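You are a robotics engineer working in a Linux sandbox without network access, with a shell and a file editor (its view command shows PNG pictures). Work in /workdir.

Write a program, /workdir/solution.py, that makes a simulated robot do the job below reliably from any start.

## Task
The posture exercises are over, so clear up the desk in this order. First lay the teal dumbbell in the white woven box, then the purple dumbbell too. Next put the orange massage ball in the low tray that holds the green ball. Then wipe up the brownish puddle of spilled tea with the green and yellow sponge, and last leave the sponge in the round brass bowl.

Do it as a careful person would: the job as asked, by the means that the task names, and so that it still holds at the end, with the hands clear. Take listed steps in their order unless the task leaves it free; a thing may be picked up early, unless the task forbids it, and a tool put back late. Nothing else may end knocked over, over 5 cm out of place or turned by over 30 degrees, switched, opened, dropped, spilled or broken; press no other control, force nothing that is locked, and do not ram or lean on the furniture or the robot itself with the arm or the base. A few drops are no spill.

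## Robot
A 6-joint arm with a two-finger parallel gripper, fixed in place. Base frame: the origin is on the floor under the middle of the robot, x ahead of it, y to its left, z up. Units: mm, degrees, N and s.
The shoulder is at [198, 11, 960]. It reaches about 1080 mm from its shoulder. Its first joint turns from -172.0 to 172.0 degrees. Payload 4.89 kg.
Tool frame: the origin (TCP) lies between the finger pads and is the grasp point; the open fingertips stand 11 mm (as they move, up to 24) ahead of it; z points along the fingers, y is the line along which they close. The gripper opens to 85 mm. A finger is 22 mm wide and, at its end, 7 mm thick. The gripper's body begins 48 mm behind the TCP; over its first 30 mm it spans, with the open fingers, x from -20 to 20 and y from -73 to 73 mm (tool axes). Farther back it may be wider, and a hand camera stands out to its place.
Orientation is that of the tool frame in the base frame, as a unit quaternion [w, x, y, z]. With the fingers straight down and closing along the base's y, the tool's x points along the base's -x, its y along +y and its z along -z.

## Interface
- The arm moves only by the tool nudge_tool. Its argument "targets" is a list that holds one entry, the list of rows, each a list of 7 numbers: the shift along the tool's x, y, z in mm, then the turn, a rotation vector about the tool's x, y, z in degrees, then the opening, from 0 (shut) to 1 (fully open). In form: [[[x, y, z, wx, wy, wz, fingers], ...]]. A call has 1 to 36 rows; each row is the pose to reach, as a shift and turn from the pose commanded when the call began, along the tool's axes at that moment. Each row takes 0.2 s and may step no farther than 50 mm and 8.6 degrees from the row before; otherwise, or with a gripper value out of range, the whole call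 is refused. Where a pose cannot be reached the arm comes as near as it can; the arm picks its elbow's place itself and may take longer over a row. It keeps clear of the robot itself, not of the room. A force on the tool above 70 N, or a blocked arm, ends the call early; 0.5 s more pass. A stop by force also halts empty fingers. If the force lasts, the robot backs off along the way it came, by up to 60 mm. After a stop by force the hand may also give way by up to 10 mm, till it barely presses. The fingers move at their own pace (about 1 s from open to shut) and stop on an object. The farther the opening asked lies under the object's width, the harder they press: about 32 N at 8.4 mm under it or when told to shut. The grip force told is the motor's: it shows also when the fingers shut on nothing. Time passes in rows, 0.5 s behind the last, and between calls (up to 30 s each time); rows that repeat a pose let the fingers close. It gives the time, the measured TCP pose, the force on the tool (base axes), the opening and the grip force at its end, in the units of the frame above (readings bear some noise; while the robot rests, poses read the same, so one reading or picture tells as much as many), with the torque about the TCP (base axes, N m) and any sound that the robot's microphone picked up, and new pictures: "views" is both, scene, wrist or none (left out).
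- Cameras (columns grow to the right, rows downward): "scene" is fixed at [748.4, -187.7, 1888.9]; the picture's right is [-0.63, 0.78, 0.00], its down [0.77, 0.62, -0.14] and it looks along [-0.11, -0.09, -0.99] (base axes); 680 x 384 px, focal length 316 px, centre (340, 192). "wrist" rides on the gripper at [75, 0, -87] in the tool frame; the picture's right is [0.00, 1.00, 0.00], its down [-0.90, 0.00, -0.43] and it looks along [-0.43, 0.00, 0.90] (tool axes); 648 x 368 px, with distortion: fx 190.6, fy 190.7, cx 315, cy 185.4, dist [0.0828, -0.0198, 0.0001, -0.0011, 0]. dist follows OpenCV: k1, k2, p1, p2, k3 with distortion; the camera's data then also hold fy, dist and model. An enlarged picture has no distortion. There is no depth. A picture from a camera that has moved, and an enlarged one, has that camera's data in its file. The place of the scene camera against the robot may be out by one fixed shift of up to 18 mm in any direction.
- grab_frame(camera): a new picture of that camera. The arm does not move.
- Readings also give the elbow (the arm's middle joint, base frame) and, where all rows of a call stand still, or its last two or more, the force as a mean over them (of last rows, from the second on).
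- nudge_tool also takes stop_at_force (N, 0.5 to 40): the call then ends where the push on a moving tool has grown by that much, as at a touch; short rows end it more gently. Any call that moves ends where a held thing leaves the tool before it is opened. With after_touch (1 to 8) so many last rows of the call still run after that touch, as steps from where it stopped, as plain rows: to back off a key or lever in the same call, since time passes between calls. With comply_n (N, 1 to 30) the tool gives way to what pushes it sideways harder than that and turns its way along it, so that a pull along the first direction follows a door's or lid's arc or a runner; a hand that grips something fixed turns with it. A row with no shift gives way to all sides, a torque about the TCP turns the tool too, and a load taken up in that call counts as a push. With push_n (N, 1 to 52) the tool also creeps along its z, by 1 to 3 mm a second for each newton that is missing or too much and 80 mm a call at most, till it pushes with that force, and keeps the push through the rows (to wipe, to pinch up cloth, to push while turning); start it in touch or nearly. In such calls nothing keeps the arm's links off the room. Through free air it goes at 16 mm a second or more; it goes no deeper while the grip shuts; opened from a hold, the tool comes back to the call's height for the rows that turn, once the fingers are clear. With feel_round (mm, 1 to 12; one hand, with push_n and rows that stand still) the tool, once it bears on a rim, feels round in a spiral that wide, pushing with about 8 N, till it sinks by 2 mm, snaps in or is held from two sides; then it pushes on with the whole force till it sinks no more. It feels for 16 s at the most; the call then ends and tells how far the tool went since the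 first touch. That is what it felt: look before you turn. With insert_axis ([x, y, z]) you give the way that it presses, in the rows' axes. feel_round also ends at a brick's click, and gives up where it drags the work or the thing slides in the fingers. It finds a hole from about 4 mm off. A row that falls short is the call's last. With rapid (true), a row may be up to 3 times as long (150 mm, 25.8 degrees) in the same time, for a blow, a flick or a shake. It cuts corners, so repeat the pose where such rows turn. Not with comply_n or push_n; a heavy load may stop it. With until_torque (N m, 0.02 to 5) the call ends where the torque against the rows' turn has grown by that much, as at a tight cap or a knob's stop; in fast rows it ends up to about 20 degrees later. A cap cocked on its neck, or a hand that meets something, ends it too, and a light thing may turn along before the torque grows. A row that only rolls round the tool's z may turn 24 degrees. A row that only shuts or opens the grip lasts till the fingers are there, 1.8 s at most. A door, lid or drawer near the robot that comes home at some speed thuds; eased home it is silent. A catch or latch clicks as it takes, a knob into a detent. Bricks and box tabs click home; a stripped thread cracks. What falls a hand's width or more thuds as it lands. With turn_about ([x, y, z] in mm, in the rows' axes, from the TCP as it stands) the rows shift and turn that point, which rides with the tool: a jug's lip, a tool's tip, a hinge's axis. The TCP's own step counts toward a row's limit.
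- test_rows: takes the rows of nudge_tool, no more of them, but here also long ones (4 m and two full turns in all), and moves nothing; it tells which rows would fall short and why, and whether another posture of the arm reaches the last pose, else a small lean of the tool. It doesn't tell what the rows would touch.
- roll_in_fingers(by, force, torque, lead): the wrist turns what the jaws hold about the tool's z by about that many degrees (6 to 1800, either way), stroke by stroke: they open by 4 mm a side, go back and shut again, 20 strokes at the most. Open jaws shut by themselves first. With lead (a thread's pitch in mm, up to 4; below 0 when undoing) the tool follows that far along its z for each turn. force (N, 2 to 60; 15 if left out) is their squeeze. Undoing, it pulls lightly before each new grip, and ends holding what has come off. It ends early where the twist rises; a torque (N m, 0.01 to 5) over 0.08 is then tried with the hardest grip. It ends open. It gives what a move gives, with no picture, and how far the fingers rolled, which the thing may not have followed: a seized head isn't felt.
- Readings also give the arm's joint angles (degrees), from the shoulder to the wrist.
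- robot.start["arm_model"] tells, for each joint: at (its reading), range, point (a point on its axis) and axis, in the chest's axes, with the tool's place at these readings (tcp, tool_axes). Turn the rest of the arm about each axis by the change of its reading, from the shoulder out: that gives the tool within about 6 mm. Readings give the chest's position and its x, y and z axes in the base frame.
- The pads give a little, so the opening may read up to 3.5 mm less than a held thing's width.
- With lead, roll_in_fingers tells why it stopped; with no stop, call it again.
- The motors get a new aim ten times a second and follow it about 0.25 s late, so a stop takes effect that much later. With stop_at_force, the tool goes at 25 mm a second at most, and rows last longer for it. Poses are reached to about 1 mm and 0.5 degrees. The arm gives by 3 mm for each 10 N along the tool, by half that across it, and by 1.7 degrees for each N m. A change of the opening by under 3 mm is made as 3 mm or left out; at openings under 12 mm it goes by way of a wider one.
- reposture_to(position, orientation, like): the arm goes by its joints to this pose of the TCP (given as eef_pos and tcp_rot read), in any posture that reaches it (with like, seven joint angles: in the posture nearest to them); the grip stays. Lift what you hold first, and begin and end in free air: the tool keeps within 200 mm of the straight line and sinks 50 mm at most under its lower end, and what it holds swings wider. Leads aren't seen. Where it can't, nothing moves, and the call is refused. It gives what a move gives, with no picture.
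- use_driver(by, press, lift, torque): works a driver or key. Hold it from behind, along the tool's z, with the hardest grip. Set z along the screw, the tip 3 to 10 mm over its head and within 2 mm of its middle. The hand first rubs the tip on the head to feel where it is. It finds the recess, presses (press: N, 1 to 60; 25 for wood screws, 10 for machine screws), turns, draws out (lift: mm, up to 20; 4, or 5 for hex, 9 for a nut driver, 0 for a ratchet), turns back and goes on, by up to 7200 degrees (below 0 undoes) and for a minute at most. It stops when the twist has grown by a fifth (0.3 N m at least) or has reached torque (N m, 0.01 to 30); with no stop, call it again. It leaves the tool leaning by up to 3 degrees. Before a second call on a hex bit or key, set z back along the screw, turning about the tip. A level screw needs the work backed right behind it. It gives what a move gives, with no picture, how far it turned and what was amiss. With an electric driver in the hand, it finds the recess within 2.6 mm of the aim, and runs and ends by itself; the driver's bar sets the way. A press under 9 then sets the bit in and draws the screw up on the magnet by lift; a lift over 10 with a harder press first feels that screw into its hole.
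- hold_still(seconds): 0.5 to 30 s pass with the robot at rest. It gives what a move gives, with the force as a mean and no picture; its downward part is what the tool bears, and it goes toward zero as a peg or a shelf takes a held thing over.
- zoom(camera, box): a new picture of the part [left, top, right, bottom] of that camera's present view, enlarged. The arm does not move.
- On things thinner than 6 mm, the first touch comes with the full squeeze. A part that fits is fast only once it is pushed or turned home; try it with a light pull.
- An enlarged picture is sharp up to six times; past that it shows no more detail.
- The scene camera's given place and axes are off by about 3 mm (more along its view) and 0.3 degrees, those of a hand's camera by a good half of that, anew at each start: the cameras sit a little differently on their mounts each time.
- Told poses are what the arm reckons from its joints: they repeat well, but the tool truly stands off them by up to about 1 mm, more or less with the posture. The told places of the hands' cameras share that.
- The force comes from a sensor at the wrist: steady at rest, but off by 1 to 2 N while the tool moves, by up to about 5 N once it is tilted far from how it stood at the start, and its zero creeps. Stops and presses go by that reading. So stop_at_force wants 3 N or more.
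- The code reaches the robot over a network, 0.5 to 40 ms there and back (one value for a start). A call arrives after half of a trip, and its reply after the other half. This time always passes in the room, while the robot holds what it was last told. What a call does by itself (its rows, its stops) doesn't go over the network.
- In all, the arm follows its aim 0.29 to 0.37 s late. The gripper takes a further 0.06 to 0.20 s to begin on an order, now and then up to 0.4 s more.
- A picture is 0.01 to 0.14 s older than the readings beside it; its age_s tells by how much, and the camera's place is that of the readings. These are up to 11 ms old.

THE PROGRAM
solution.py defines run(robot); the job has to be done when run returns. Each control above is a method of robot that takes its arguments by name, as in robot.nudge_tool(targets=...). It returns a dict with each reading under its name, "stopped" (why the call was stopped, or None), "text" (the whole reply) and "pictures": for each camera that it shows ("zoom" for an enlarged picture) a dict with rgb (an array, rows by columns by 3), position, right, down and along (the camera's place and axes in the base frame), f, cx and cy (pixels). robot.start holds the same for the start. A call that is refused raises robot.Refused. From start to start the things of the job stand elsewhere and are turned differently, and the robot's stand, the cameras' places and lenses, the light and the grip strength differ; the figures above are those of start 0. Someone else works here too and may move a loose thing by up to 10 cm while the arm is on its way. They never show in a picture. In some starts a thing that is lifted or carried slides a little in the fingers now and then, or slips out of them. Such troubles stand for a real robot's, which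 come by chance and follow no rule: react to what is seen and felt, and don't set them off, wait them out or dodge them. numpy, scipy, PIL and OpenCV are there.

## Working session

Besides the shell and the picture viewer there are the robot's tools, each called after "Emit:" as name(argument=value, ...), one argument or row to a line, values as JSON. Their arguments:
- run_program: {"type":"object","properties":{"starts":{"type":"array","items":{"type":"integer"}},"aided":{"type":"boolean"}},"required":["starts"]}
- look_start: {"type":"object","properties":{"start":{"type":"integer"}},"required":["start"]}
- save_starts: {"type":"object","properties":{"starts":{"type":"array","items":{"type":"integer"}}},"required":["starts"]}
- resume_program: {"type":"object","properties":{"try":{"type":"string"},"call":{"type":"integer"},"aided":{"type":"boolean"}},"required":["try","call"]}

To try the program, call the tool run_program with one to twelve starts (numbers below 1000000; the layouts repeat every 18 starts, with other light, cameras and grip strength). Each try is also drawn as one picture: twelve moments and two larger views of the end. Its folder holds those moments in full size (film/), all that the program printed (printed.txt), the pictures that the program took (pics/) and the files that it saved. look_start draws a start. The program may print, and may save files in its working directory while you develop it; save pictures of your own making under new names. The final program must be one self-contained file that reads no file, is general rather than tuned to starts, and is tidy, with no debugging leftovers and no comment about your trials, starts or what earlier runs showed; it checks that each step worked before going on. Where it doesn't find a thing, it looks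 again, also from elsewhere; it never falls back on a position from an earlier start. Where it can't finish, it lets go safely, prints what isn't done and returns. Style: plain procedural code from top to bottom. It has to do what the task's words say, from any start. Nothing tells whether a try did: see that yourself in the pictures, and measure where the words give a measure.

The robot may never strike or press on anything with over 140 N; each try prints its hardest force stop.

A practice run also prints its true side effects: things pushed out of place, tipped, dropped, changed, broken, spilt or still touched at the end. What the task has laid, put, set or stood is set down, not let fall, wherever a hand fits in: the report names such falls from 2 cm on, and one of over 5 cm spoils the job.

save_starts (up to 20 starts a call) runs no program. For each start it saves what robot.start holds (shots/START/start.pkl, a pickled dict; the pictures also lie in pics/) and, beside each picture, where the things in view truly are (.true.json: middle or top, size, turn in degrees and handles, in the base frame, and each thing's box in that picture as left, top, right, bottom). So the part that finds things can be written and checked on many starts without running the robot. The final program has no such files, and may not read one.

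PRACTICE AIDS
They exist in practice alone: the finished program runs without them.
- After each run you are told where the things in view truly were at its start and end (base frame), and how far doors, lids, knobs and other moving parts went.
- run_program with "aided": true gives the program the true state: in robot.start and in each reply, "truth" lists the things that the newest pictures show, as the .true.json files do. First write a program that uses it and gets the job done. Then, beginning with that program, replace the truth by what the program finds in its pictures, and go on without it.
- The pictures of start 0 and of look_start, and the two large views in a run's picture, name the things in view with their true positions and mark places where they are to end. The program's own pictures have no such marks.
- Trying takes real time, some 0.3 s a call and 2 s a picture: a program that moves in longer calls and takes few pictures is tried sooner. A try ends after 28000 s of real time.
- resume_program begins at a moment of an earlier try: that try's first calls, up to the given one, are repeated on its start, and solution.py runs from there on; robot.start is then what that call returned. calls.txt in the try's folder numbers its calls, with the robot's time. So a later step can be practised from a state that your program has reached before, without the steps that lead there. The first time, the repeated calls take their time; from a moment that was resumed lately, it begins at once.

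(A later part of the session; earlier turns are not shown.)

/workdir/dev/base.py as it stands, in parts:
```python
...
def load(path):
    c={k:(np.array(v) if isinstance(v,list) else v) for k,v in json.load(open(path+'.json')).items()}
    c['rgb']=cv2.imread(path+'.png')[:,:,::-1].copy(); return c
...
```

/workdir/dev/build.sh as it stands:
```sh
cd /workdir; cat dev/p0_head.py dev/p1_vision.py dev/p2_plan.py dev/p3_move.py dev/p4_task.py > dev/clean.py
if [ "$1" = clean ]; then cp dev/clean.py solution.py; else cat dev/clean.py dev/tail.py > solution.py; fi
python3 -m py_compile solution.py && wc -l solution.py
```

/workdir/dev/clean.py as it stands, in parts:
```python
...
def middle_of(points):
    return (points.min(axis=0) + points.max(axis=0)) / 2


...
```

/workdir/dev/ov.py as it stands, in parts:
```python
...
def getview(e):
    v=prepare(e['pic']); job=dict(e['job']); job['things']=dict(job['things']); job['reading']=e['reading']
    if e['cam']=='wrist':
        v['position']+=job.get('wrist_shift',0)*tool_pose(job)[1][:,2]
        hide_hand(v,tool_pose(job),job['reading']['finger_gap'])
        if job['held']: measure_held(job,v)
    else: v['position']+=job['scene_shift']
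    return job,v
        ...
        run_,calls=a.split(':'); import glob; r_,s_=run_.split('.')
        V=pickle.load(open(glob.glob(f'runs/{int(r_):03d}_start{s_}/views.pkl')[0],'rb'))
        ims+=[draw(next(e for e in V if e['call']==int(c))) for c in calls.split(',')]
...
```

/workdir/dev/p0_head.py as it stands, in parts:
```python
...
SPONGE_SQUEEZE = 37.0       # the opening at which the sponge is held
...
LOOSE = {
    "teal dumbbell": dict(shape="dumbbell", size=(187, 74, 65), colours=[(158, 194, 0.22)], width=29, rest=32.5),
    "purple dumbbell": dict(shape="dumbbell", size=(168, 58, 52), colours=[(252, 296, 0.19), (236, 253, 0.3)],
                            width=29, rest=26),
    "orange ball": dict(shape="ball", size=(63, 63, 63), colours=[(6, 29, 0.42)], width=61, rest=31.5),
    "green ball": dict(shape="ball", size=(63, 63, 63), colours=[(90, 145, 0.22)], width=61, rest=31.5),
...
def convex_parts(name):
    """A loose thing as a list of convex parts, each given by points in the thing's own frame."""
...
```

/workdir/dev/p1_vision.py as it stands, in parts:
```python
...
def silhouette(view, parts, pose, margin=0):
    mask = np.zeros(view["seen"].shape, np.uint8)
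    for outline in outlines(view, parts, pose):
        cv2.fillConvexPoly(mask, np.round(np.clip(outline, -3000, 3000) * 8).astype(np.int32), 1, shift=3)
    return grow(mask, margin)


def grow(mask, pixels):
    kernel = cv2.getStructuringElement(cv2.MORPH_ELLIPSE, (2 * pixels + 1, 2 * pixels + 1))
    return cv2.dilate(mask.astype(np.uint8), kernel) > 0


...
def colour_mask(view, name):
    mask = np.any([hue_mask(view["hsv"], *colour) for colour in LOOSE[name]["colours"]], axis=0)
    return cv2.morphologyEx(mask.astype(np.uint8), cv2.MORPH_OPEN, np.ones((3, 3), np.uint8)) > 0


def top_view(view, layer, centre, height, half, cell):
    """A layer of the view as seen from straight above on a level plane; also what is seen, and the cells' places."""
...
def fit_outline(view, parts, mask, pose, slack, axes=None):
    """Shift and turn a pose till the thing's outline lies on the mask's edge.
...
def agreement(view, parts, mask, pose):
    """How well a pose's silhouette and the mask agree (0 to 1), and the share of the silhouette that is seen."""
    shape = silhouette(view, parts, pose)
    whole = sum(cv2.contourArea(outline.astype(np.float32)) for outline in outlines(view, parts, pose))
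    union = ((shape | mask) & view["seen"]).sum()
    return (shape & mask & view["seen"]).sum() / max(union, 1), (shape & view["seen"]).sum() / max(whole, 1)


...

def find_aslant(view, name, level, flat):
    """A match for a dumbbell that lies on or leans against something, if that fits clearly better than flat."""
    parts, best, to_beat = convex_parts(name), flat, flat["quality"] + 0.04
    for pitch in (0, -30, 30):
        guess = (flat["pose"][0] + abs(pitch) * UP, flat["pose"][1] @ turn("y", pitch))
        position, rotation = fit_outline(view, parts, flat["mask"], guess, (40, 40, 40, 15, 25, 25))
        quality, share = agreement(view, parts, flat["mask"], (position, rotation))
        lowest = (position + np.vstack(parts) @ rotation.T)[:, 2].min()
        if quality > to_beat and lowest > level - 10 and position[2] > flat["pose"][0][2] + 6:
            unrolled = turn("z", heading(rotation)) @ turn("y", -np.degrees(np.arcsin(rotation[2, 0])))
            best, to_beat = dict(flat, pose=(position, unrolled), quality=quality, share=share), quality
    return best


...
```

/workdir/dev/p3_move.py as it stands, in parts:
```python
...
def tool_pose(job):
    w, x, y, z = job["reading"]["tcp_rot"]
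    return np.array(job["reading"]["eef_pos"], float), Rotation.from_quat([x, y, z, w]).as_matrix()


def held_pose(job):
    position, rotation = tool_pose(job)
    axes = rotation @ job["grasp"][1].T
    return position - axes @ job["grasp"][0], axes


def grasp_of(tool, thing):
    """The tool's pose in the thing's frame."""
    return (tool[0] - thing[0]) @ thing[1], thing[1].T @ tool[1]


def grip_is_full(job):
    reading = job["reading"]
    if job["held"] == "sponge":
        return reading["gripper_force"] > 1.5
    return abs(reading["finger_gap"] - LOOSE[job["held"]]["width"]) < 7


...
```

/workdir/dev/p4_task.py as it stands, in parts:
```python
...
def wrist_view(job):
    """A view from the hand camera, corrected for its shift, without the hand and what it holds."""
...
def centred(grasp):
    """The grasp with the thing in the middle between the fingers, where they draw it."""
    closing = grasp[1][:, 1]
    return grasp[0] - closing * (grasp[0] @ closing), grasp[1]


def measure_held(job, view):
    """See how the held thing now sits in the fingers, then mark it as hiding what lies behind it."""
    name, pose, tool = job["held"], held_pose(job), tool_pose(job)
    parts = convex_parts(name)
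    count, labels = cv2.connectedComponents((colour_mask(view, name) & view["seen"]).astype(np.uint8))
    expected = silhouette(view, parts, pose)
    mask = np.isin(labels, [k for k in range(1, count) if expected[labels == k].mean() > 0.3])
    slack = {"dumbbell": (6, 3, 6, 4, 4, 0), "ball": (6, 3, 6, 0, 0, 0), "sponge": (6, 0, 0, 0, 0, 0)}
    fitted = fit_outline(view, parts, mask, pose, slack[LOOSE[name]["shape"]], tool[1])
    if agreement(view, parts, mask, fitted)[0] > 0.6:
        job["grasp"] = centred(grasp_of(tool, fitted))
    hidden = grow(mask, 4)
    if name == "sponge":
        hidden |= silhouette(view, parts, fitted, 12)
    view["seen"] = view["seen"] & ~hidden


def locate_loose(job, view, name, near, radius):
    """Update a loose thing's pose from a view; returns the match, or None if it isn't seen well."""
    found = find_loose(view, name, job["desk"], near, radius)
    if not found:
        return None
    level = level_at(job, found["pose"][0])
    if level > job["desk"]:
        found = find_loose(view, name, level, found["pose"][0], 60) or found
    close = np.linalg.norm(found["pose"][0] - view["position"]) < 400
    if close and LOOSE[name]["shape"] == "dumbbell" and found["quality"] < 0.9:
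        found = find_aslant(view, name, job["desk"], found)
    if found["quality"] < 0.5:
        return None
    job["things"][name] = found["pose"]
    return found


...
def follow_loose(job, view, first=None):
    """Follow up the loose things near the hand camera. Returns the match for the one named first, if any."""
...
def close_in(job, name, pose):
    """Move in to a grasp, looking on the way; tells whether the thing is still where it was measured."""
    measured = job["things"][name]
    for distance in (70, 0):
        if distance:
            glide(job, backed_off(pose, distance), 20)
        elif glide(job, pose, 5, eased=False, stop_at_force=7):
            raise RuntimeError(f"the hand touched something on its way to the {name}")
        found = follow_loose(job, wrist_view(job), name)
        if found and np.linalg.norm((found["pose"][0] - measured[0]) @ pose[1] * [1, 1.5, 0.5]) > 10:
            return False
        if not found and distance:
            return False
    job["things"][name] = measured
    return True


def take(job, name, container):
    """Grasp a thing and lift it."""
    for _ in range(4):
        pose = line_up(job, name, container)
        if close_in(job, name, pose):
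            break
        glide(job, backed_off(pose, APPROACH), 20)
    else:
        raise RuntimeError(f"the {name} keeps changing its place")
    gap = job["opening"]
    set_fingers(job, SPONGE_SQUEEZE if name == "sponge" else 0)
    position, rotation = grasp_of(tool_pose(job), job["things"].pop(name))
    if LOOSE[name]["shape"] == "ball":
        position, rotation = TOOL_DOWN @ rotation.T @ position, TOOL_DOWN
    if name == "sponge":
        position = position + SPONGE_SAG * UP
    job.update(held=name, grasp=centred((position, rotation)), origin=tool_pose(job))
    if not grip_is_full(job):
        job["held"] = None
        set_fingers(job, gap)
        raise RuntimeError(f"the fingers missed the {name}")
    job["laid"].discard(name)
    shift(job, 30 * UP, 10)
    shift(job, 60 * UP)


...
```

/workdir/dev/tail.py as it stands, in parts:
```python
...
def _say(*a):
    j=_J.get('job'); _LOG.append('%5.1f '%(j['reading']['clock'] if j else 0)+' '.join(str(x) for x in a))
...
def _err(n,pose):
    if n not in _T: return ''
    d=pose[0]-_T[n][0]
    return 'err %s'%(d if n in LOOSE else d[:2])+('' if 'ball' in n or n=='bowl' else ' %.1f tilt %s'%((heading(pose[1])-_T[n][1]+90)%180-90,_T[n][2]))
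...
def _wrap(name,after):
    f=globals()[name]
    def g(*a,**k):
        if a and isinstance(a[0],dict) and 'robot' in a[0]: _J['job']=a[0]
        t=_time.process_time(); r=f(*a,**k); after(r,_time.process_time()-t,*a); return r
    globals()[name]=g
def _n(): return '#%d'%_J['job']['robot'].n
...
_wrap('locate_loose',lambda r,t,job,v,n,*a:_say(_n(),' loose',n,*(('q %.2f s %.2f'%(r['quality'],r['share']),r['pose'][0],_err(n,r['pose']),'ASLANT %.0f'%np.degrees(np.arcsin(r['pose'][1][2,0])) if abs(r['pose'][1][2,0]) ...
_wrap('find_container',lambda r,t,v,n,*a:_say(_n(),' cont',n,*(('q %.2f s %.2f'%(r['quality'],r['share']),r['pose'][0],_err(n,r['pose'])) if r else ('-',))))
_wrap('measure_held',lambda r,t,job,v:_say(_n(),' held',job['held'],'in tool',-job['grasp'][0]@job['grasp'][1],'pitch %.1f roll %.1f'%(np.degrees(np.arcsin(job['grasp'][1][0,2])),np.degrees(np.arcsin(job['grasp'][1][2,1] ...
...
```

View /workdir/runs/009_start3/film.png

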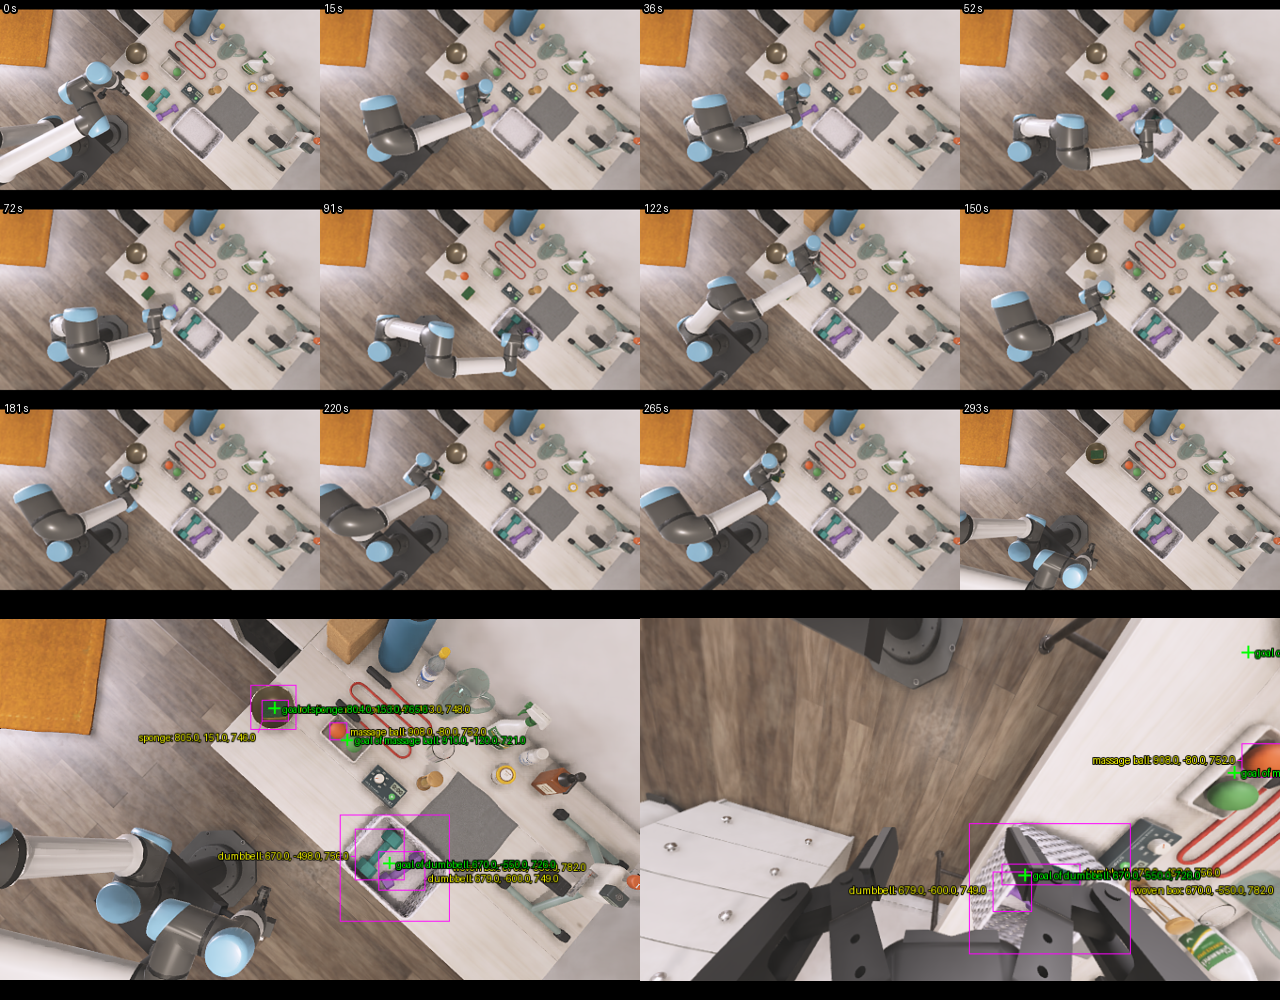

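```bash
cd /workdir && sed -n 78,100p runs/009_start3/calls.txt | cut -c1-250; python3 dev/ov.py 9.3:11,20,40,69,149,84; grep -v ' loose ' runs/009_start6/log.txt | cut -c1-200 | grep -E 'STOP|PRINT|MOVED|SHORT|touch|held|tea left|strokes|fingers'
```

```text
78 146.7 s nudge_tool
79 146.8 s grab_frame
80 150.0 s nudge_tool
81 151.8 s nudge_tool
82 154.1 s nudge_tool
83 157.0 s nudge_tool
84 157.1 s grab_frame
85 159.7 s nudge_tool
86 161.5 s nudge_tool
87 162.6 s hold_still
88 165.5 s nudge_tool
89 166.5 s hold_still
90 168.2 s nudge_tool
91 169.2 s hold_still
92 170.3 s nudge_tool
93 171.3 s hold_still
94 172.4 s nudge_tool
95 173.4 s hold_still
96 174.5 s nudge_tool
97 181.2 s nudge_tool
98 183.9 s nudge_tool
99 186.0 s nudge_tool
100 187.8 s nudge_tool
 20.3 #12 fingers 0 28.3 26.1 F [-0.3, 3.0, 0.3] [609.8, -200.3, 753.4]
 29.5 #18  held teal dumbbell in tool [-0.4 -0.   4.4] pitch 11.0 roll 0.3 err [-0.4  0.2  1.3] -0.0 tilt 0 gap 28.3 25.5 F [-0.1, 0.6, -19.0]
 37.2 #21 STOP stopped in row 13: the force on the tool changed by as much as was asked; the commanded pose now lies on the row's line, as far al [619.7, -499.4, 761.4] F [-1.2, 1.3, -15.8] gap 28.3 2
 40.3 #22  held teal dumbbell in tool [-0.3 -0.   7.5] pitch 8.6 roll -0.8 err [-1.4 -0.4 -2.1] -0.2 tilt 0 gap 28.3 25.9 F [-1.2, 1.3, -15.8]
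 40.3 #22 touch True at [ 619.9 -499.7  760. ] lean 11 j6 -49 spare 131 dz 1.4 F [-1.2, 1.3, -15.8]
 42.4 #23 fingers 46 46.3 0.1 F [-0.1, 0.5, 0.6] [619.3, -499.2, 761.6]
 59.8 #33 fingers 0 28.9 25.6 F [-0.5, 0.6, 0.2] [608.6, -318.3, 750.7]
 67.8 #38  held purple dumbbell in tool [-0.1 -0.   6.7] pitch 1.1 roll -10.1 err [-1.2  0.9  3.4] 0.3 tilt 0 gap 28.9 26.2 F [0.0, 0.9, -9.8]
 75.5 #41 STOP stopped in row 12: the force on the tool changed by as much as was asked; the commanded pose now lies on the row's line, as far al [628.8, -589.7, 759.0] F [-0.3, 0.7, -8.4] gap 28.9 26
 78.3 #42  held purple dumbbell in tool [-0.5  0.   8.1] pitch 2.1 roll -10.6 err [-0.7 -0.2  2. ] 0.1 tilt 0 gap 28.9 26.0 F [-0.3, 0.7, -8.4]
 78.3 #42 touch True at [ 629.1 -589.5  755.2] lean 10 j6 -55 spare 127 dz 3.8 F [-0.3, 0.7, -8.4]
 80.4 #43 fingers 46 46.3 0.1 F [0.2, 0.3, 0.0] [629.0, -589.7, 759.0]
 98.3 #53 fingers 0 58.5 24.0 F [0.2, 0.6, 0.4] [646.7, -116.6, 750.2]
104.7 #57  held orange ball in tool [-2.3  0.   7.9] pitch 0.0 roll -0.0 err [ 0.8  0.7 -3. ] gap 58.5 23.7 F [0.2, 0.5, -1.2]
109.6 #60 STOP stopped in row 15: the force on the tool changed by as much as was asked; the commanded pose now lies on the row's line, as far al [836.1, -180.9, 755.6] F [0.5, 0.0, 0.6] gap 58.5 24.1
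113.1 #61  held orange ball in tool [-3.2  0.   8.8] pitch -0.0 roll -0.0 err [ 1.4  1.4 -3.2] gap 58.5 24.1 F [0.5, 0.0, 0.6]
113.1 #61 touch True at [ 836.3 -181.   760.4] lean 0 j6 -67 spare 122 dz -4.8 F [0.5, 0.0, 0.6]
115.1 #62 fingers 72 72.0 0.0 F [0.4, 0.4, 0.7] [836.1, -180.9, 755.5]
131.5 #72 fingers 37.0 39.5 8.1 F [-0.5, 0.6, 5.4] [557.2, -14.4, 752.3]
144.2 #78  held sponge in tool [ 0.5 -0.  27.3] pitch -0.0 roll -0.3 err [0.3 1.6 0.1] 0.7 tilt 0 gap 38.7 5.9 F [0.3, 0.7, 0.0]
144.2 #78 tea left mm2 5068.4400000000005 [606.8  96.3]
144.2 strokes 4197 15 2 [553.5  53.2 667.7  83.8 532.8 100.5 654.5 133.1]
149.0 #82 STOP stopped in row 12: the force on the tool changed by as much as was asked; the commanded pose now lies on the row's line, as far al [554.1, 52.6, 757.3] F [-0.3, 0.7, 2.3] gap 39.3 6.7
169.0 #93 STOP stopped in row 12: the force on the tool changed by as much as was asked; the commanded pose now lies on the row's line, as far al [533.0, 99.6, 756.5] F [0.0, 0.8, 2.6] gap 39.3 6.9
191.4 #104  held sponge in tool [ 0.7 -0.  27.3] pitch -0.0 roll -0.3 err [-1.5 -1.4 -0.1] 0.1 tilt 0 gap 38.7 5.9 F [0.2, 0.5, -0.6]
191.4 #104 tea left mm2 0.0 
191.4 strokes 5145 285 2 [562.  157.5 599.3  18.3 602.6 168.4 639.9  29.2]
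196.6 #108 STOP stopped in row 13: the force on the tool changed by as much as was asked; the commanded pose now lies on the row's line, as far al [562.7, 157.8, 757.7] F [0.5, 0.2, 2.5] gap 39.3 6.8
219.9 #121 STOP stopped in row 12: the force on the tool changed by as much as was asked; the commanded pose now lies on the row's line, as far al [603.1, 168.4, 756.9] F [0.0, 0.5, 2.8] gap 39.3 6.5
239.6 #130  held sponge in tool [ 0.3 -0.  27.3] pitch -0.0 roll -0.3 err [-1.   1.1  0.6] 1.4 tilt 0 gap 38.7 5.3 F [0.1, 0.6, -0.6]
239.6 #130 tea left mm2 0.0 
242.4 #132  held sponge in tool [ 2.7  0.  27.3] pitch -0.0 roll -0.3 err [-3.8  3.   0.3] 1.6 tilt 0 gap 38.7 6.0 F [0.2, 0.4, 0.1]
247.3 #135 STOP stopped in row 19: the force on the tool changed by as much as was asked; the commanded pose now lies on the row's line, as far al [809.5, 161.8, 763.6] F [0.3, 0.5, 3.2] gap 39.3 6.4
251.6 #136  held sponge in tool [-9.6  0.  27.3] pitch -0.0 roll -0.3 err [ 5.4 -5.9 -3.7] 1.2 tilt 0 gap 39.3 6.4 F [0.3, 0.5, 3.2]
251.6 #136 touch True at [809.7 161.4 774.3] lean 0 j6 45 spare 150 dz -10.7 F [0.3, 0.5, 3.2]
253.8 #137 fingers 72 72.3 0.0 F [0.4, 0.7, 0.1] [809.4, 161.8, 762.6]
263.9 #143 tea left mm2 0.0 
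263.9 PRINT Done.
```

View /workdir/dev/t.png

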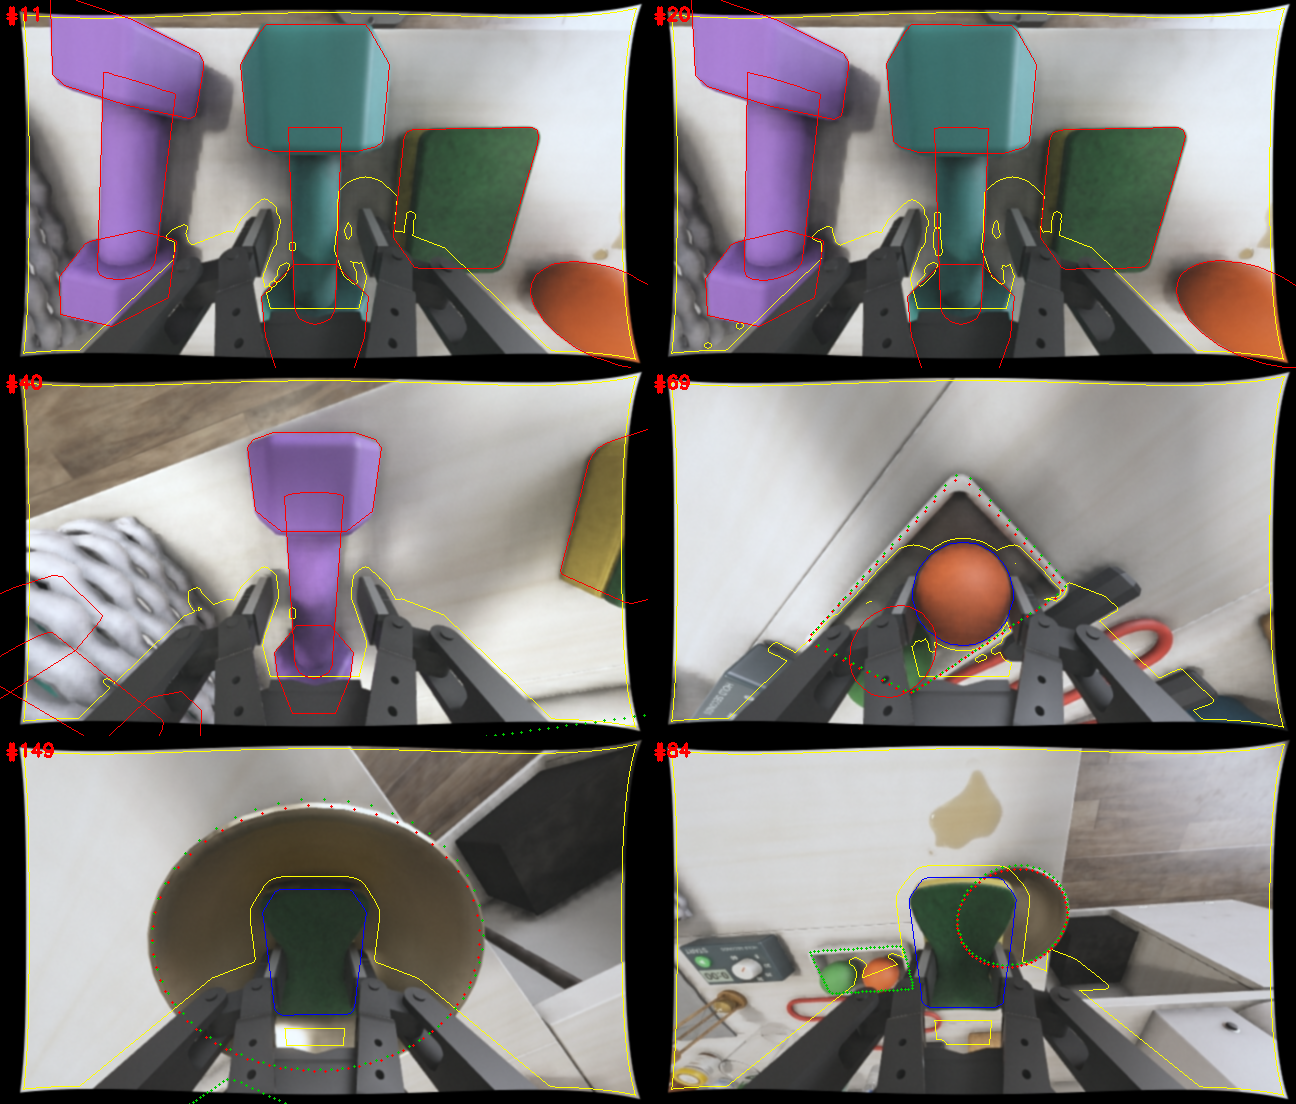

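```bash
cd /workdir && cat > dev/t_film.py <<'E'
import sys,pickle,glob
sys.path.insert(0,'dev'); from ov import *
ims=[]
for a in sys.argv[1:]:
    run_,calls=a.split(':'); r_,s_=run_.split('.')
    V=pickle.load(open(glob.glob(f'runs/{int(r_):03d}_start{s_}/views.pkl')[0],'rb'))
    c0=middle_of(V[-1]['job']['wiped'])
    for c in calls.split(','):
        e=next(e for e in V if e['call']==int(c)); job,v=getview(e)
        rgb,seen,pl=top_view(v,v['rgb'],c0,715,160,1.0)
        warm=(rgb[...,0]-rgb[...,2])/np.maximum(rgb[...,0],.05); warm=cv2.GaussianBlur(warm,(0,0),1.5)
        med=np.median(rgb[110:210,110:210],axis=(0,1))
        a1=np.clip((rgb-med)*4+.6,0,1)[...,::-1]; a2=np.dstack([np.clip((warm-np.median(warm[110:210,110:210]))*8+.5,0,1)]*3)
        im=(np.vstack([a1[::-1],a2[::-1]])*255).astype('u1').copy(); cv2.putText(im,'%s #%s'%(run_,c),(5,20),0,.6,(0,0,255),2); ims.append(im)
cv2.imwrite('dev/t.png',np.hstack(ims))
E
python3 dev/t_film.py 9.3:115,144 9.6:104,130
```

```text
(no output)
```

View /workdir/dev/t.png

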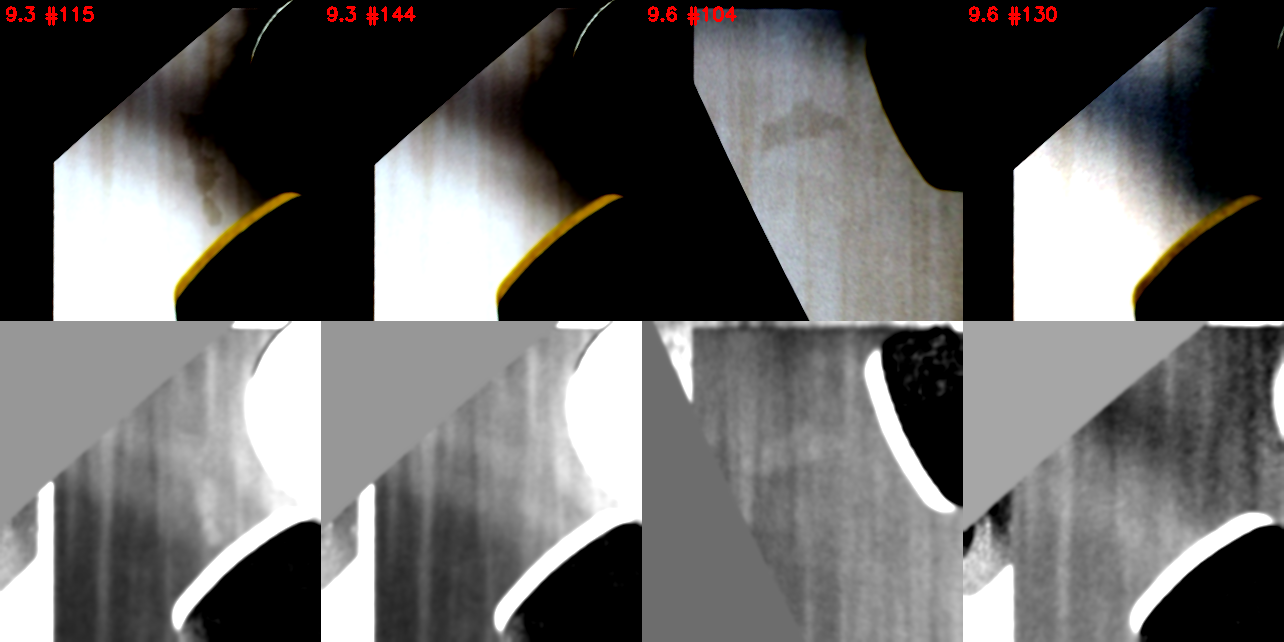

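```bash
cd /workdir && python3 - <<'E'
def sub(p,a,b):
    s=open(p).read(); assert s.count(a)==1,(p,a,s.count(a)); open(p,'w').write(s.replace(a,b))
sub('dev/p1_vision.py','''def find_aslant(view''','''def track_loose(view, name, pose, slack, axes):
    """The match for a loose thing whose pose is nearly known."""
    parts = convex_parts(name)
    count, labels = cv2.connectedComponents((colour_mask(view, name) & view["seen"]).astype(np.uint8))
    expected = silhouette(view, parts, pose)
    mask = np.isin(labels, [k for k in range(1, count) if expected[labels == k].mean() > 0.3])
    pose = fit_outline(view, parts, mask, pose, slack, axes)
    return dict(pose=pose, quality=agreement(view, parts, mask, pose)[0], mask=mask)


def find_aslant(view''')
sub('dev/p1_vision.py',"if quality > to_beat and lowest > level - 10 and position[2] > flat[\"pose\"][0][2] + 6:","if quality > to_beat and share > 0.4 and lowest > level - 10 and position[2] > flat[\"pose\"][0][2] + 6:")
s=open('dev/p4_task.py').read()
a=s.index('    name, pose, tool = job["held"], held_pose(job), tool_pose(job)\n'); b=s.index('def locate_loose')
s=s[:a]+'''    name, tool = job["held"], tool_pose(job)
    slack = {"dumbbell": (6, 3, 6, 4, 4, 0), "ball": (6, 3, 6, 0, 0, 0), "sponge": (6, 0, 0, 0, 0, 0)}
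    found = track_loose(view, name, held_pose(job), slack[LOOSE[name]["shape"]], tool[1])
    if found["quality"] > 0.6:
        job["grasp"] = centred(grasp_of(tool, found["pose"]))
    hidden = grow(found["mask"], 4)
    if name == "sponge":
        hidden |= silhouette(view, convex_parts(name), found["pose"], 12)
    view["seen"] = view["seen"] & ~hidden


'''+s[b:]
a=s.index('        found = follow_loose(job, wrist_view(job), name)\n        if found and np.linalg.norm((found'); b=s.index('def take(')
s=s[:a]+'''        found = track_loose(wrist_view(job), name, measured, (15, 15, 0, 0, 0, 8), np.eye(3))
        if found["quality"] < 0.55 or np.linalg.norm((found["pose"][0] - measured[0]) @ pose[1] * [1, 1.5, 0.5]) > 10:
            return False
    return True


'''+s[b:]
open('dev/p4_task.py','w').write(s)
sub('dev/p3_move.py','''return reading["gripper_force"] > 1.5''','''return reading["gripper_force"] > 1.5 or reading["finger_gap"] > SPONGE_SQUEEZE + 4''')
sub('dev/tail.py',"_wrap('find_container'","_wrap('track_loose',lambda r,t,v,n,p,*a:_say(_n(),' track',n,'q %.2f'%r['quality'],r['pose'][0]-p[0],_err(n,r['pose'])))\n_wrap('find_container'")
E
sh dev/build.sh
```

```text
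1435 solution.py
```

Emit:
run_program(
  starts=[7,8,9,10,11,12],
  aided=true,
)

```text
start 7: the program ran to its end; ended at 271 s after 138 calls; force stops 0; side effects: none; picture: runs/010_start7/film.png
truly, at the start (base frame, mm): dumbbell middle [699.0, -211.0, 748.0], turned 168.0 degrees; woven box middle [670.0, -550.0, 782.0], turned -90.0 degrees; dumbbell middle [660.0, -320.0, 741.0], turned 0.0 degrees; massage ball middle [777.0, -103.0, 746.0], turned 100.0 degrees; ball tray top [902.0, -74.0, 721.0], turned 94.0 degrees; sponge middle [650.0, -26.0, 731.0]; medium metal bowl middle [925.0, 170.0, 748.0], turned 107.0 degrees
truly, at the end (base frame, mm): dumbbell middle [671.0, -498.0, 756.0], turned 180.0 degrees; woven box middle [670.0, -550.0, 782.0], turned -90.0 degrees; dumbbell middle [680.0, -579.0, 749.0], turned 0.0 degrees; massage ball middle [902.0, -110.0, 752.0], turned 170.0 degrees; ball tray top [902.0, -74.0, 721.0], turned 94.0 degrees; sponge middle [928.0, 169.0, 746.0]; medium metal bowl middle [925.0, 170.0, 748.0], turned 107.0 degrees
truly, parts that move: timer dial turns from 0 (shut) to 270 (open) degrees: 0 at the start, 0 to 0 on the way, 0 at the end; start key slides from 0 (shut) to 2 (open) mm: -0 at the start, -0 to -0 on the way, -0 at the end
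270s Done.

start 8: the program ran to its end; ended at 265 s after 142 calls; force stops 0; side effects: none; picture: runs/010_start8/film.png
truly, at the start (base frame, mm): dumbbell middle [665.0, -223.0, 748.0], turned 169.0 degrees; woven box middle [670.0, -550.0, 782.0], turned -90.0 degrees; dumbbell middle [725.0, -331.0, 741.0], turned 175.0 degrees; massage ball middle [766.0, 7.0, 746.0], turned -108.0 degrees; ball tray top [910.0, -120.0, 721.0], turned -90.0 degrees; sponge middle [651.0, -61.0, 731.0]; medium metal bowl middle [1010.0, 148.0, 748.0], turned -102.0 degrees
truly, at the end (base frame, mm): dumbbell middle [672.0, -499.0, 756.0], turned 180.0 degrees; woven box middle [670.0, -550.0, 782.0], turned -90.0 degrees; dumbbell middle [667.0, -611.0, 749.0], turned 165.0 degrees; massage ball middle [907.0, -83.0, 752.0], turned -152.0 degrees; ball tray top [910.0, -120.0, 721.0], turned -90.0 degrees; sponge middle [1012.0, 146.0, 747.0]; medium metal bowl middle [1010.0, 148.0, 748.0], turned -102.0 degrees
truly, parts that move: timer dial turns from 0 (shut) to 270 (open) degrees: 0 at the start, 0 to 0 on the way, 0 at the end; start key slides from 0 (shut) to 2 (open) mm: -0 at the start, -0 to -0 on the way, -0 at the end; left pedal turns from 0 (shut) to 360 (open) degrees: -0 at the start, -0 to -0 on the way, -0 at the end
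264s Done.

start 9: the program ran to its end; ended at 272 s after 141 calls; force stops 0; side effects: none; picture: runs/010_start9/film.png
truly, at the start (base frame, mm): dumbbell middle [694.0, -173.0, 748.0], turned 174.0 degrees; woven box middle [670.0, -550.0, 782.0], turned -90.0 degrees; dumbbell middle [660.0, -320.0, 741.0], turned 0.0 degrees; massage ball middle [737.0, -34.0, 746.0], turned -126.0 degrees; ball tray top [910.0, -120.0, 721.0], turned -90.0 degrees; sponge middle [577.0, -48.0, 731.0]; medium metal bowl middle [879.0, 156.0, 748.0], turned 55.0 degrees
truly, at the end (base frame, mm): dumbbell middle [669.0, -498.0, 756.0], turned -180.0 degrees; woven box middle [670.0, -550.0, 782.0], turned -90.0 degrees; dumbbell middle [680.0, -589.0, 749.0], turned 0.0 degrees; massage ball middle [908.0, -85.0, 752.0], turned -155.0 degrees; ball tray top [910.0, -120.0, 721.0], turned -90.0 degrees; sponge middle [881.0, 155.0, 747.0]; medium metal bowl middle [879.0, 156.0, 748.0], turned 55.0 degrees
truly, parts that move: timer dial turns from 0 (shut) to 270 (open) degrees: 0 at the start, 0 to 0 on the way, 0 at the end; start key slides from 0 (shut) to 2 (open) mm: -0 at the start, -0 to -0 on the way, -0 at the end
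270s Done.

start 10: the program ran to its end; ended at 282 s after 150 calls; force stops 0; side effects: none; picture: runs/010_start10/film.png
truly, at the start (base frame, mm): dumbbell middle [660.0, -250.0, 748.0], turned 0.0 degrees; woven box middle [675.0, -726.0, 782.0], turned 89.0 degrees; dumbbell middle [683.0, -353.0, 741.0], turned 9.0 degrees; massage ball middle [698.0, -82.0, 746.0], turned 94.0 degrees; ball tray top [887.0, -188.0, 721.0], turned 111.0 degrees; sponge middle [587.0, -94.0, 731.0]; medium metal bowl middle [864.0, 75.0, 748.0], turned 1.0 degrees
truly, at the end (base frame, mm): dumbbell middle [676.0, -674.0, 756.0], turned 178.0 degrees; woven box middle [676.0, -726.0, 782.0], turned 89.0 degrees; dumbbell middle [686.0, -776.0, 749.0], turned -15.0 degrees; massage ball middle [899.0, -219.0, 752.0], turned 142.0 degrees; ball tray top [887.0, -188.0, 721.0], turned 111.0 degrees; sponge middle [865.0, 74.0, 746.0]; medium metal bowl middle [864.0, 75.0, 748.0], turned 1.0 degrees
truly, parts that move: timer dial turns from 0 (shut) to 270 (open) degrees: 0 at the start, 0 to 0 on the way, 0 at the end; start key slides from 0 (shut) to 2 (open) mm: -0 at the start, -0 to -0 on the way, -0 at the end; left pedal turns from 0 (shut) to 360 (open) degrees: -0 at the start, -0 to -0 on the way, -0 at the end
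281s Done.

start 11: the program ran to its end; ended at 278 s after 147 calls; force stops 0; side effects: none; picture: runs/010_start11/film.png
truly, at the start (base frame, mm): dumbbell middle [660.0, -200.0, 748.0], turned 0.0 degrees; woven box middle [670.0, -550.0, 782.0], turned -90.0 degrees; dumbbell middle [631.0, -317.0, 741.0], turned -25.0 degrees; massage ball middle [750.0, -70.0, 746.0], turned -90.0 degrees; ball tray top [882.0, -54.0, 721.0], turned -112.0 degrees; sponge middle [650.0, -40.0, 731.0]; medium metal bowl middle [841.0, 169.0, 748.0], turned 10.0 degrees
truly, at the end (base frame, mm): dumbbell middle [669.0, -497.0, 756.0], turned 0.0 degrees; woven box middle [670.0, -550.0, 782.0], turned -90.0 degrees; dumbbell middle [678.0, -600.0, 749.0], turned -14.0 degrees; massage ball middle [893.0, -20.0, 752.0], turned -142.0 degrees; ball tray top [882.0, -54.0, 721.0], turned -112.0 degrees; sponge middle [843.0, 167.0, 746.0]; medium metal bowl middle [841.0, 169.0, 748.0], turned 10.0 degrees
truly, parts that move: timer dial turns from 0 (shut) to 270 (open) degrees: 0 at the start, 0 to 0 on the way, 0 at the end; start key slides from 0 (shut) to 2 (open) mm: -0 at the start, -0 to -0 on the way, -0 at the end; left pedal turns from 0 (shut) to 360 (open) degrees: -0 at the start, -0 to -0 on the way, -0 at the end
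277s Done.

start 12: the program ran to its end; ended at 338 s after 180 calls; force stops 0; side effects: none; picture: runs/010_start12/film.png
truly, at the start (base frame, mm): dumbbell middle [702.0, -228.0, 748.0], turned -172.0 degrees; woven box middle [720.0, -550.0, 782.0], turned -90.0 degrees; dumbbell middle [710.0, -320.0, 741.0], turned 0.0 degrees; massage ball middle [833.0, -87.0, 746.0], turned 111.0 degrees; ball tray top [960.0, -120.0, 721.0], turned -90.0 degrees; sponge middle [638.0, -63.0, 731.0]; medium metal bowl middle [1063.0, 160.0, 748.0], turned -172.0 degrees
truly, at the end (base frame, mm): dumbbell middle [721.0, -496.0, 756.0], turned 180.0 degrees; woven box middle [720.0, -550.0, 782.0], turned -90.0 degrees; dumbbell middle [730.0, -578.0, 749.0], turned 1.0 degrees; massage ball middle [959.0, -83.0, 752.0], turned 65.0 degrees; ball tray top [960.0, -120.0, 721.0], turned -90.0 degrees; sponge middle [1064.0, 161.0, 746.0]; medium metal bowl middle [1063.0, 160.0, 748.0], turned -172.0 degrees
truly, parts that move: timer dial turns from 0 (shut) to 270 (open) degrees: 0 at the start, 0 to 0 on the way, 0 at the end; start key slides from 0 (shut) to 2 (open) mm: -0 at the start, -0 to -0 on the way, -0 at the end
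164s wipe up the tea: the sponge keeps changing its place
337s Done.
```

```bash
cd /workdir; for s in 7 8 9 10 11 12; do echo "--- $s"; grep -E 'PRINT|MOVED|SHORT|touch|track|ASLANT|tea left|fingers 0|fingers 37' runs/010_start$s/log.txt | cut -c1-170 | grep -vE 'track .* q (0\.9|1\.0)' ; done
```

```text
--- 7
 21.4 #12 fingers 0 28.5 34.0 F [0.2, -3.8, 1.7] [701.3, -211.1, 753.7]
 41.8 #21 touch True at [ 672.7 -496.3  762.9] lean 9 j6 -46 spare 103 dz 0.4 F [0.7, -0.9, -17.8]
 62.9 #32 fingers 0 28.8 34.1 F [0.7, -1.9, 1.1] [661.6, -317.1, 751.5]
 81.7 #41 touch True at [ 681.6 -577.3  755.7] lean 10 j6 -50 spare 93 dz 5.3 F [-0.3, 0.1, -8.4]
102.8 #52 fingers 0 57.6 31.3 F [0.4, 0.1, 0.6] [778.9, -101.9, 749.7]
119.1 #60 touch True at [ 903.3 -107.9  760.9] lean 0 j6 -65 spare 68 dz -5.6 F [-0.1, 0.2, 0.9]
137.5 #71 fingers 37.0 39.0 8.2 F [-0.7, 0.1, 6.0] [650.1, -25.5, 752.7]
145.9 #75 tea left mm2 5987.280000000001 [659.5  95.6]
194.7 #101 tea left mm2 0.0 
243.3 #125 tea left mm2 0.0 
256.1 #131  track sponge q 0.75 [ 9.1 -5.1 -0.1] err [ 7.7 -3.7 -4. ] 0.6 tilt 0
256.1 #131 touch True at [927.8 169.6 774.7] lean 0 j6 32 spare 31 dz -10.9 F [-0.5, 0.2, 3.1]
269.9 #138 tea left mm2 0.0 
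269.9 PRINT Done.
--- 8
 21.3 #12 fingers 0 28.8 37.0 F [0.5, -2.6, 0.1] [667.9, -224.1, 752.8]
 40.6 #21 touch True at [ 674.  -498.8  763.1] lean 9 j6 -47 spare 98 dz -1.6 F [0.7, -0.7, -18.5]
 59.7 #32 fingers 0 28.8 36.7 F [0.5, -1.2, 0.5] [727.0, -329.8, 750.7]
 77.9 #41 touch True at [ 669.4 -610.2  755.5] lean 11 j6 -36 spare 71 dz 5.1 F [-1.6, 0.1, -8.2]
102.3 #54 fingers 0 57.5 33.9 F [-0.4, -0.5, 0.2] [767.5, 6.3, 749.9]
116.8 #62 touch True at [908.2 -85.1 759.6] lean 0 j6 30 spare 66 dz -5.3 F [-0.1, -0.4, 0.0]
132.5 #72  track sponge q 0.62 [-0.2  0.1  0. ] err [-0.8 -0.3  0. ] 0.9 tilt 0
135.0 #73 fingers 37.0 38.4 8.0 F [-1.3, -0.5, 6.4] [648.2, -56.9, 753.2]
140.8 #77  track sponge q 0.83 [-0.  -0.6 -0. ] err [0.6 0.9 1.1] -1.9 tilt 0
140.8 #77 tea left mm2 5247.84 [658.   94.9]
188.4 #103  track sponge q 0.82 [-0.3 -0.1 -0. ] err [-0.4 -1.   1.2] 1.5 tilt 0
188.4 #103 tea left mm2 0.0 
237.5 #129  track sponge q 0.67 [ 0.1 -0.8  0. ] err [0.1 0.5 1.7] 1.7 tilt 0
237.5 #129 tea left mm2 0.0 
241.3 #131  track sponge q 0.79 [-1.6  0.9 -0.7] err [-2.5  1.4  0.2] -0.2 tilt 0
250.4 #135  track sponge q 0.40 [ 0.2 -0.1  0.1] err [-2.3  0.9 -3.4] -0.1 tilt 0
250.4 #135 touch True at [1007.1  147.9  775.5] lean 20 j6 31 spare 21 dz -9.5 F [-1.3, -1.1, 2.9]
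263.9 #142 tea left mm2 0.0 
263.9 PRINT Done.
--- 9
 23.5 #12 fingers 0 28.9 30.5 F [0.8, -3.7, 1.7] [694.4, -173.1, 754.3]
 44.4 #21 touch True at [ 669.8 -497.2  761.2] lean 9 j6 -47 spare 105 dz 1.8 F [1.9, -0.7, -17.8]
 65.0 #32 fingers 0 28.9 30.9 F [-3.8, -1.9, 1.1] [658.9, -317.7, 751.4]
 84.0 #41 touch True at [ 679.3 -586.6  754.3] lean 10 j6 -51 spare 91 dz 6.3 F [-0.5, 0.9, -8.3]
107.1 #54 fingers 0 58.0 29.7 F [0.3, -0.3, 0.8] [736.1, -33.5, 750.0]
121.7 #62 touch True at [907.8 -83.9 758.7] lean 0 j6 31 spare 67 dz -2.9 F [0.2, 0.5, 0.2]
141.1 #73 fingers 37.0 39.3 8.3 F [-0.1, 1.0, 5.7] [576.9, -48.0, 751.7]
146.6 #77 tea left mm2 5860.92 [657.5  97.4]
195.9 #103  track sponge q 0.88 [-2.8 -0.6 -0. ] err [-3.5 -0.4  0.8] -0.3 tilt 0
195.9 #103 tea left mm2 0.0 
246.0 #129  track sponge q 0.87 [ 1.2 -1.4 -0. ] err [-1.4  0.7  0.1] -0.3 tilt 0
246.0 #129 tea left mm2 0.0 
248.9 #131  track sponge q 0.89 [-1.7  1.7  0. ] err [-2.5  2.8  0.6] -0.4 tilt 0
256.8 #134 touch True at [880.8 154.1 773.7] lean 0 j6 46 spare 83 dz -7.5 F [-0.4, 0.6, 1.4]
270.2 #141 tea left mm2 0.0 
270.2 PRINT Done.
--- 10
 20.6 #12 fingers 0 28.3 29.9 F [2.2, 2.1, 3.3] [660.6, -249.9, 753.3]
 47.3 #24 touch True at [ 675.  -672.9  759.9] lean 10 j6 124 spare 39 dz 2.2 F [-1.3, -1.6, -16.4]
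 69.6 #35 fingers 0 28.8 29.1 F [-1.2, -1.9, 0.3] [681.3, -351.5, 750.2]
 89.5 #44 touch True at [ 680.8 -772.3  764.3] lean 30 j6 136 spare 36 dz 4.1 F [-0.1, 0.4, -8.7]
111.2 #55 fingers 0 58.0 27.9 F [-0.2, 0.3, 1.3] [698.9, -81.3, 750.2]
126.1 #63 touch True at [ 899.7 -218.7  758.9] lean 0 j6 91 spare 51 dz -3.3 F [-0.1, 0.1, 0.8]
144.6 #74 fingers 37.0 40.0 7.8 F [-0.2, 0.5, 5.6] [590.4, -93.4, 752.2]
152.0 #78  track sponge q 0.89 [ 0.1 -1.  -0. ] err [-0.3  1.   0.3] 0.1 tilt 0
152.0 #78 tea left mm2 4948.320000000001 [658.7  48.1]
205.4 #109 tea left mm2 0.0 
256.0 #137 tea left mm2 0.0 
258.9 #139  track sponge q 0.87 [-0.6  1.   0. ] err [-1.5  2.3  0. ] -0.5 tilt 0
268.4 #143  track sponge q 0.89 [ 3.3 -5.6 -0. ] err [ 2.2 -3.1 -4. ] -0.3 tilt 0
268.4 #143 touch True at [863.1  76.1 774.2] lean 0 j6 55 spare 111 dz -11.0 F [-0.7, 0.4, 2.5]
281.0 #150 tea left mm2 0.0 
281.0 PRINT Done.
--- 11
 21.2 #12 fingers 0 28.8 20.9 F [0.0, 0.8, 1.2] [662.1, -201.0, 752.9]
 41.8 #21 touch True at [ 670.5 -497.7  762.2] lean 10 j6 -47 spare 98 dz -1.0 F [1.0, -0.2, -17.4]
 61.8 #32 fingers 0 28.5 20.6 F [-1.8, 0.7, 0.9] [631.4, -318.0, 747.6]
 82.5 #42 touch True at [ 676.4 -599.4  761.9] lean 5 j6 -38 spare 80 dz -1.6 F [-0.6, -0.1, -9.8]
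101.2 #52  track orange ball q 0.89 [0.2 0.1 0. ] err [ 0.8 -1.3  0.5]
103.6 #53 fingers 0 58.9 18.9 F [-0.6, 0.3, 0.2] [750.8, -71.7, 750.7]
119.3 #61 touch True at [893.9 -21.7 761.5] lean 0 j6 56 spare 84 dz -5.4 F [0.0, 0.3, 1.0]
138.1 #72 fingers 37.0 40.0 7.8 F [-0.4, 0.2, 6.2] [650.7, -41.3, 753.0]
145.7 #76 tea left mm2 5043.4800000000005 [659.1  94. ]
198.3 #103 tea left mm2 0.0 
251.9 #134  track sponge q 0.88 [-1.2 -0.2 -0. ] err [-0.6 -0.9 -0.3] -0.0 tilt 0
251.9 #134 tea left mm2 0.0 
254.1 #136  track sponge q 0.89 [-0.8 -0.  -0. ] err [-1.4 -0.6 -0.7] 0.2 tilt 0
263.6 #140  track sponge q 0.82 [8.7 0.2 0.1] err [ 7.  -1.1 -5.4] 0.7 tilt 0
263.6 #140 touch True at [843.6 165.9 775. ] lean 0 j6 1 spare 119 dz -12.4 F [-1.0, 0.4, 3.2]
276.7 #147 tea left mm2 0.0 
276.7 PRINT Done.
--- 12
 22.1 #12 fingers 0 28.8 39.8 F [0.8, -3.2, 2.2] [703.9, -228.7, 753.7]
 42.5 #21 touch True at [ 721.5 -497.3  761.3] lean 9 j6 -44 spare 63 dz 1.8 F [0.6, 0.4, -18.3]
 62.7 #32 fingers 0 28.8 39.9 F [1.7, -4.7, 0.1] [711.4, -319.0, 751.5]
 81.5 #41 touch True at [ 730.9 -577.9  754.3] lean 8 j6 -49 spare 52 dz 6.0 F [-1.2, 0.5, -6.7]
102.3 #52 fingers 0 57.5 35.6 F [0.0, 0.1, 0.3] [835.0, -86.6, 750.1]
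117.2 #60 touch True at [960.8 -85.2 758.9] lean 0 j6 31 spare 13 dz -3.4 F [-0.3, 0.3, 0.9]
134.6 #70  track sponge q 0.59 [-23.1  -2.1   0. ] err [-21.9  -1.4   0. ] -29.1 tilt 0
143.6 #76  track sponge q 0.67 [-15.8  -3.    0. ] err [-14.8  -2.2   0. ] -21.7 tilt 0
152.7 #82  track sponge q 0.66 [-16.3  -2.5   0. ] err [-14.9  -2.1   0. ] -25.3 tilt 0
161.5 #88  track sponge q 0.64 [-13.6  -4.6   0. ] err [-12.4  -4.1   0. ] -19.8 tilt 0
164.5 PRINT wipe up the tea: the sponge keeps changing its place
184.0 #100  track sponge q 0.66 [-16.6  -5.7   0. ] err [-15.2  -5.1   0. ] -24.4 tilt 0
193.0 #106  track sponge q 0.63 [-18.2  -2.9   0. ] err [-16.8  -2.2   0. ] -24.0 tilt 0
202.1 #112  track sponge q 0.68 [-2.9 -2.5  0. ] err [-1.7 -1.9  0. ] -2.3 tilt 0
204.8 #113 fingers 37.0 38.8 7.9 F [-1.3, -0.1, 5.3] [633.0, -58.7, 753.2]
211.9 #117  track sponge q 0.72 [-0.1 -0.9 -0. ] err [0.1 0.  0.6] -1.5 tilt 0
211.9 #117 tea left mm2 5158.92 [711.2  96.1]
260.7 #143  track sponge q 0.83 [ 0.6  0.1 -0. ] err [ 0.7 -1.4  1.4] 1.6 tilt 0
260.7 #143 tea left mm2 0.0 
308.9 #167  track sponge q 0.69 [-0.  0.  0.] err [ 0.2 -0.9  1.5] 1.7 tilt 0
308.9 #167 tea left mm2 0.0 
313.8 #169  track sponge q 0.82 [-1.1 -0.3 -0.6] err [-1.3 -2.3  0.6] -0.6 tilt 0
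323.2 #173  track sponge q 0.14 [-1.6 -0.5 -0.9] err [-2.5 -3.1 -4.7] 0.1 tilt 0
323.2 #173 touch True at [1055.9  157.5  775.1] lean 28 j6 -16 spare 13 dz -10.8 F [-0.1, -0.7, 2.3]
337.4 #180 tea left mm2 0.0 
337.4 PRINT Done.
```

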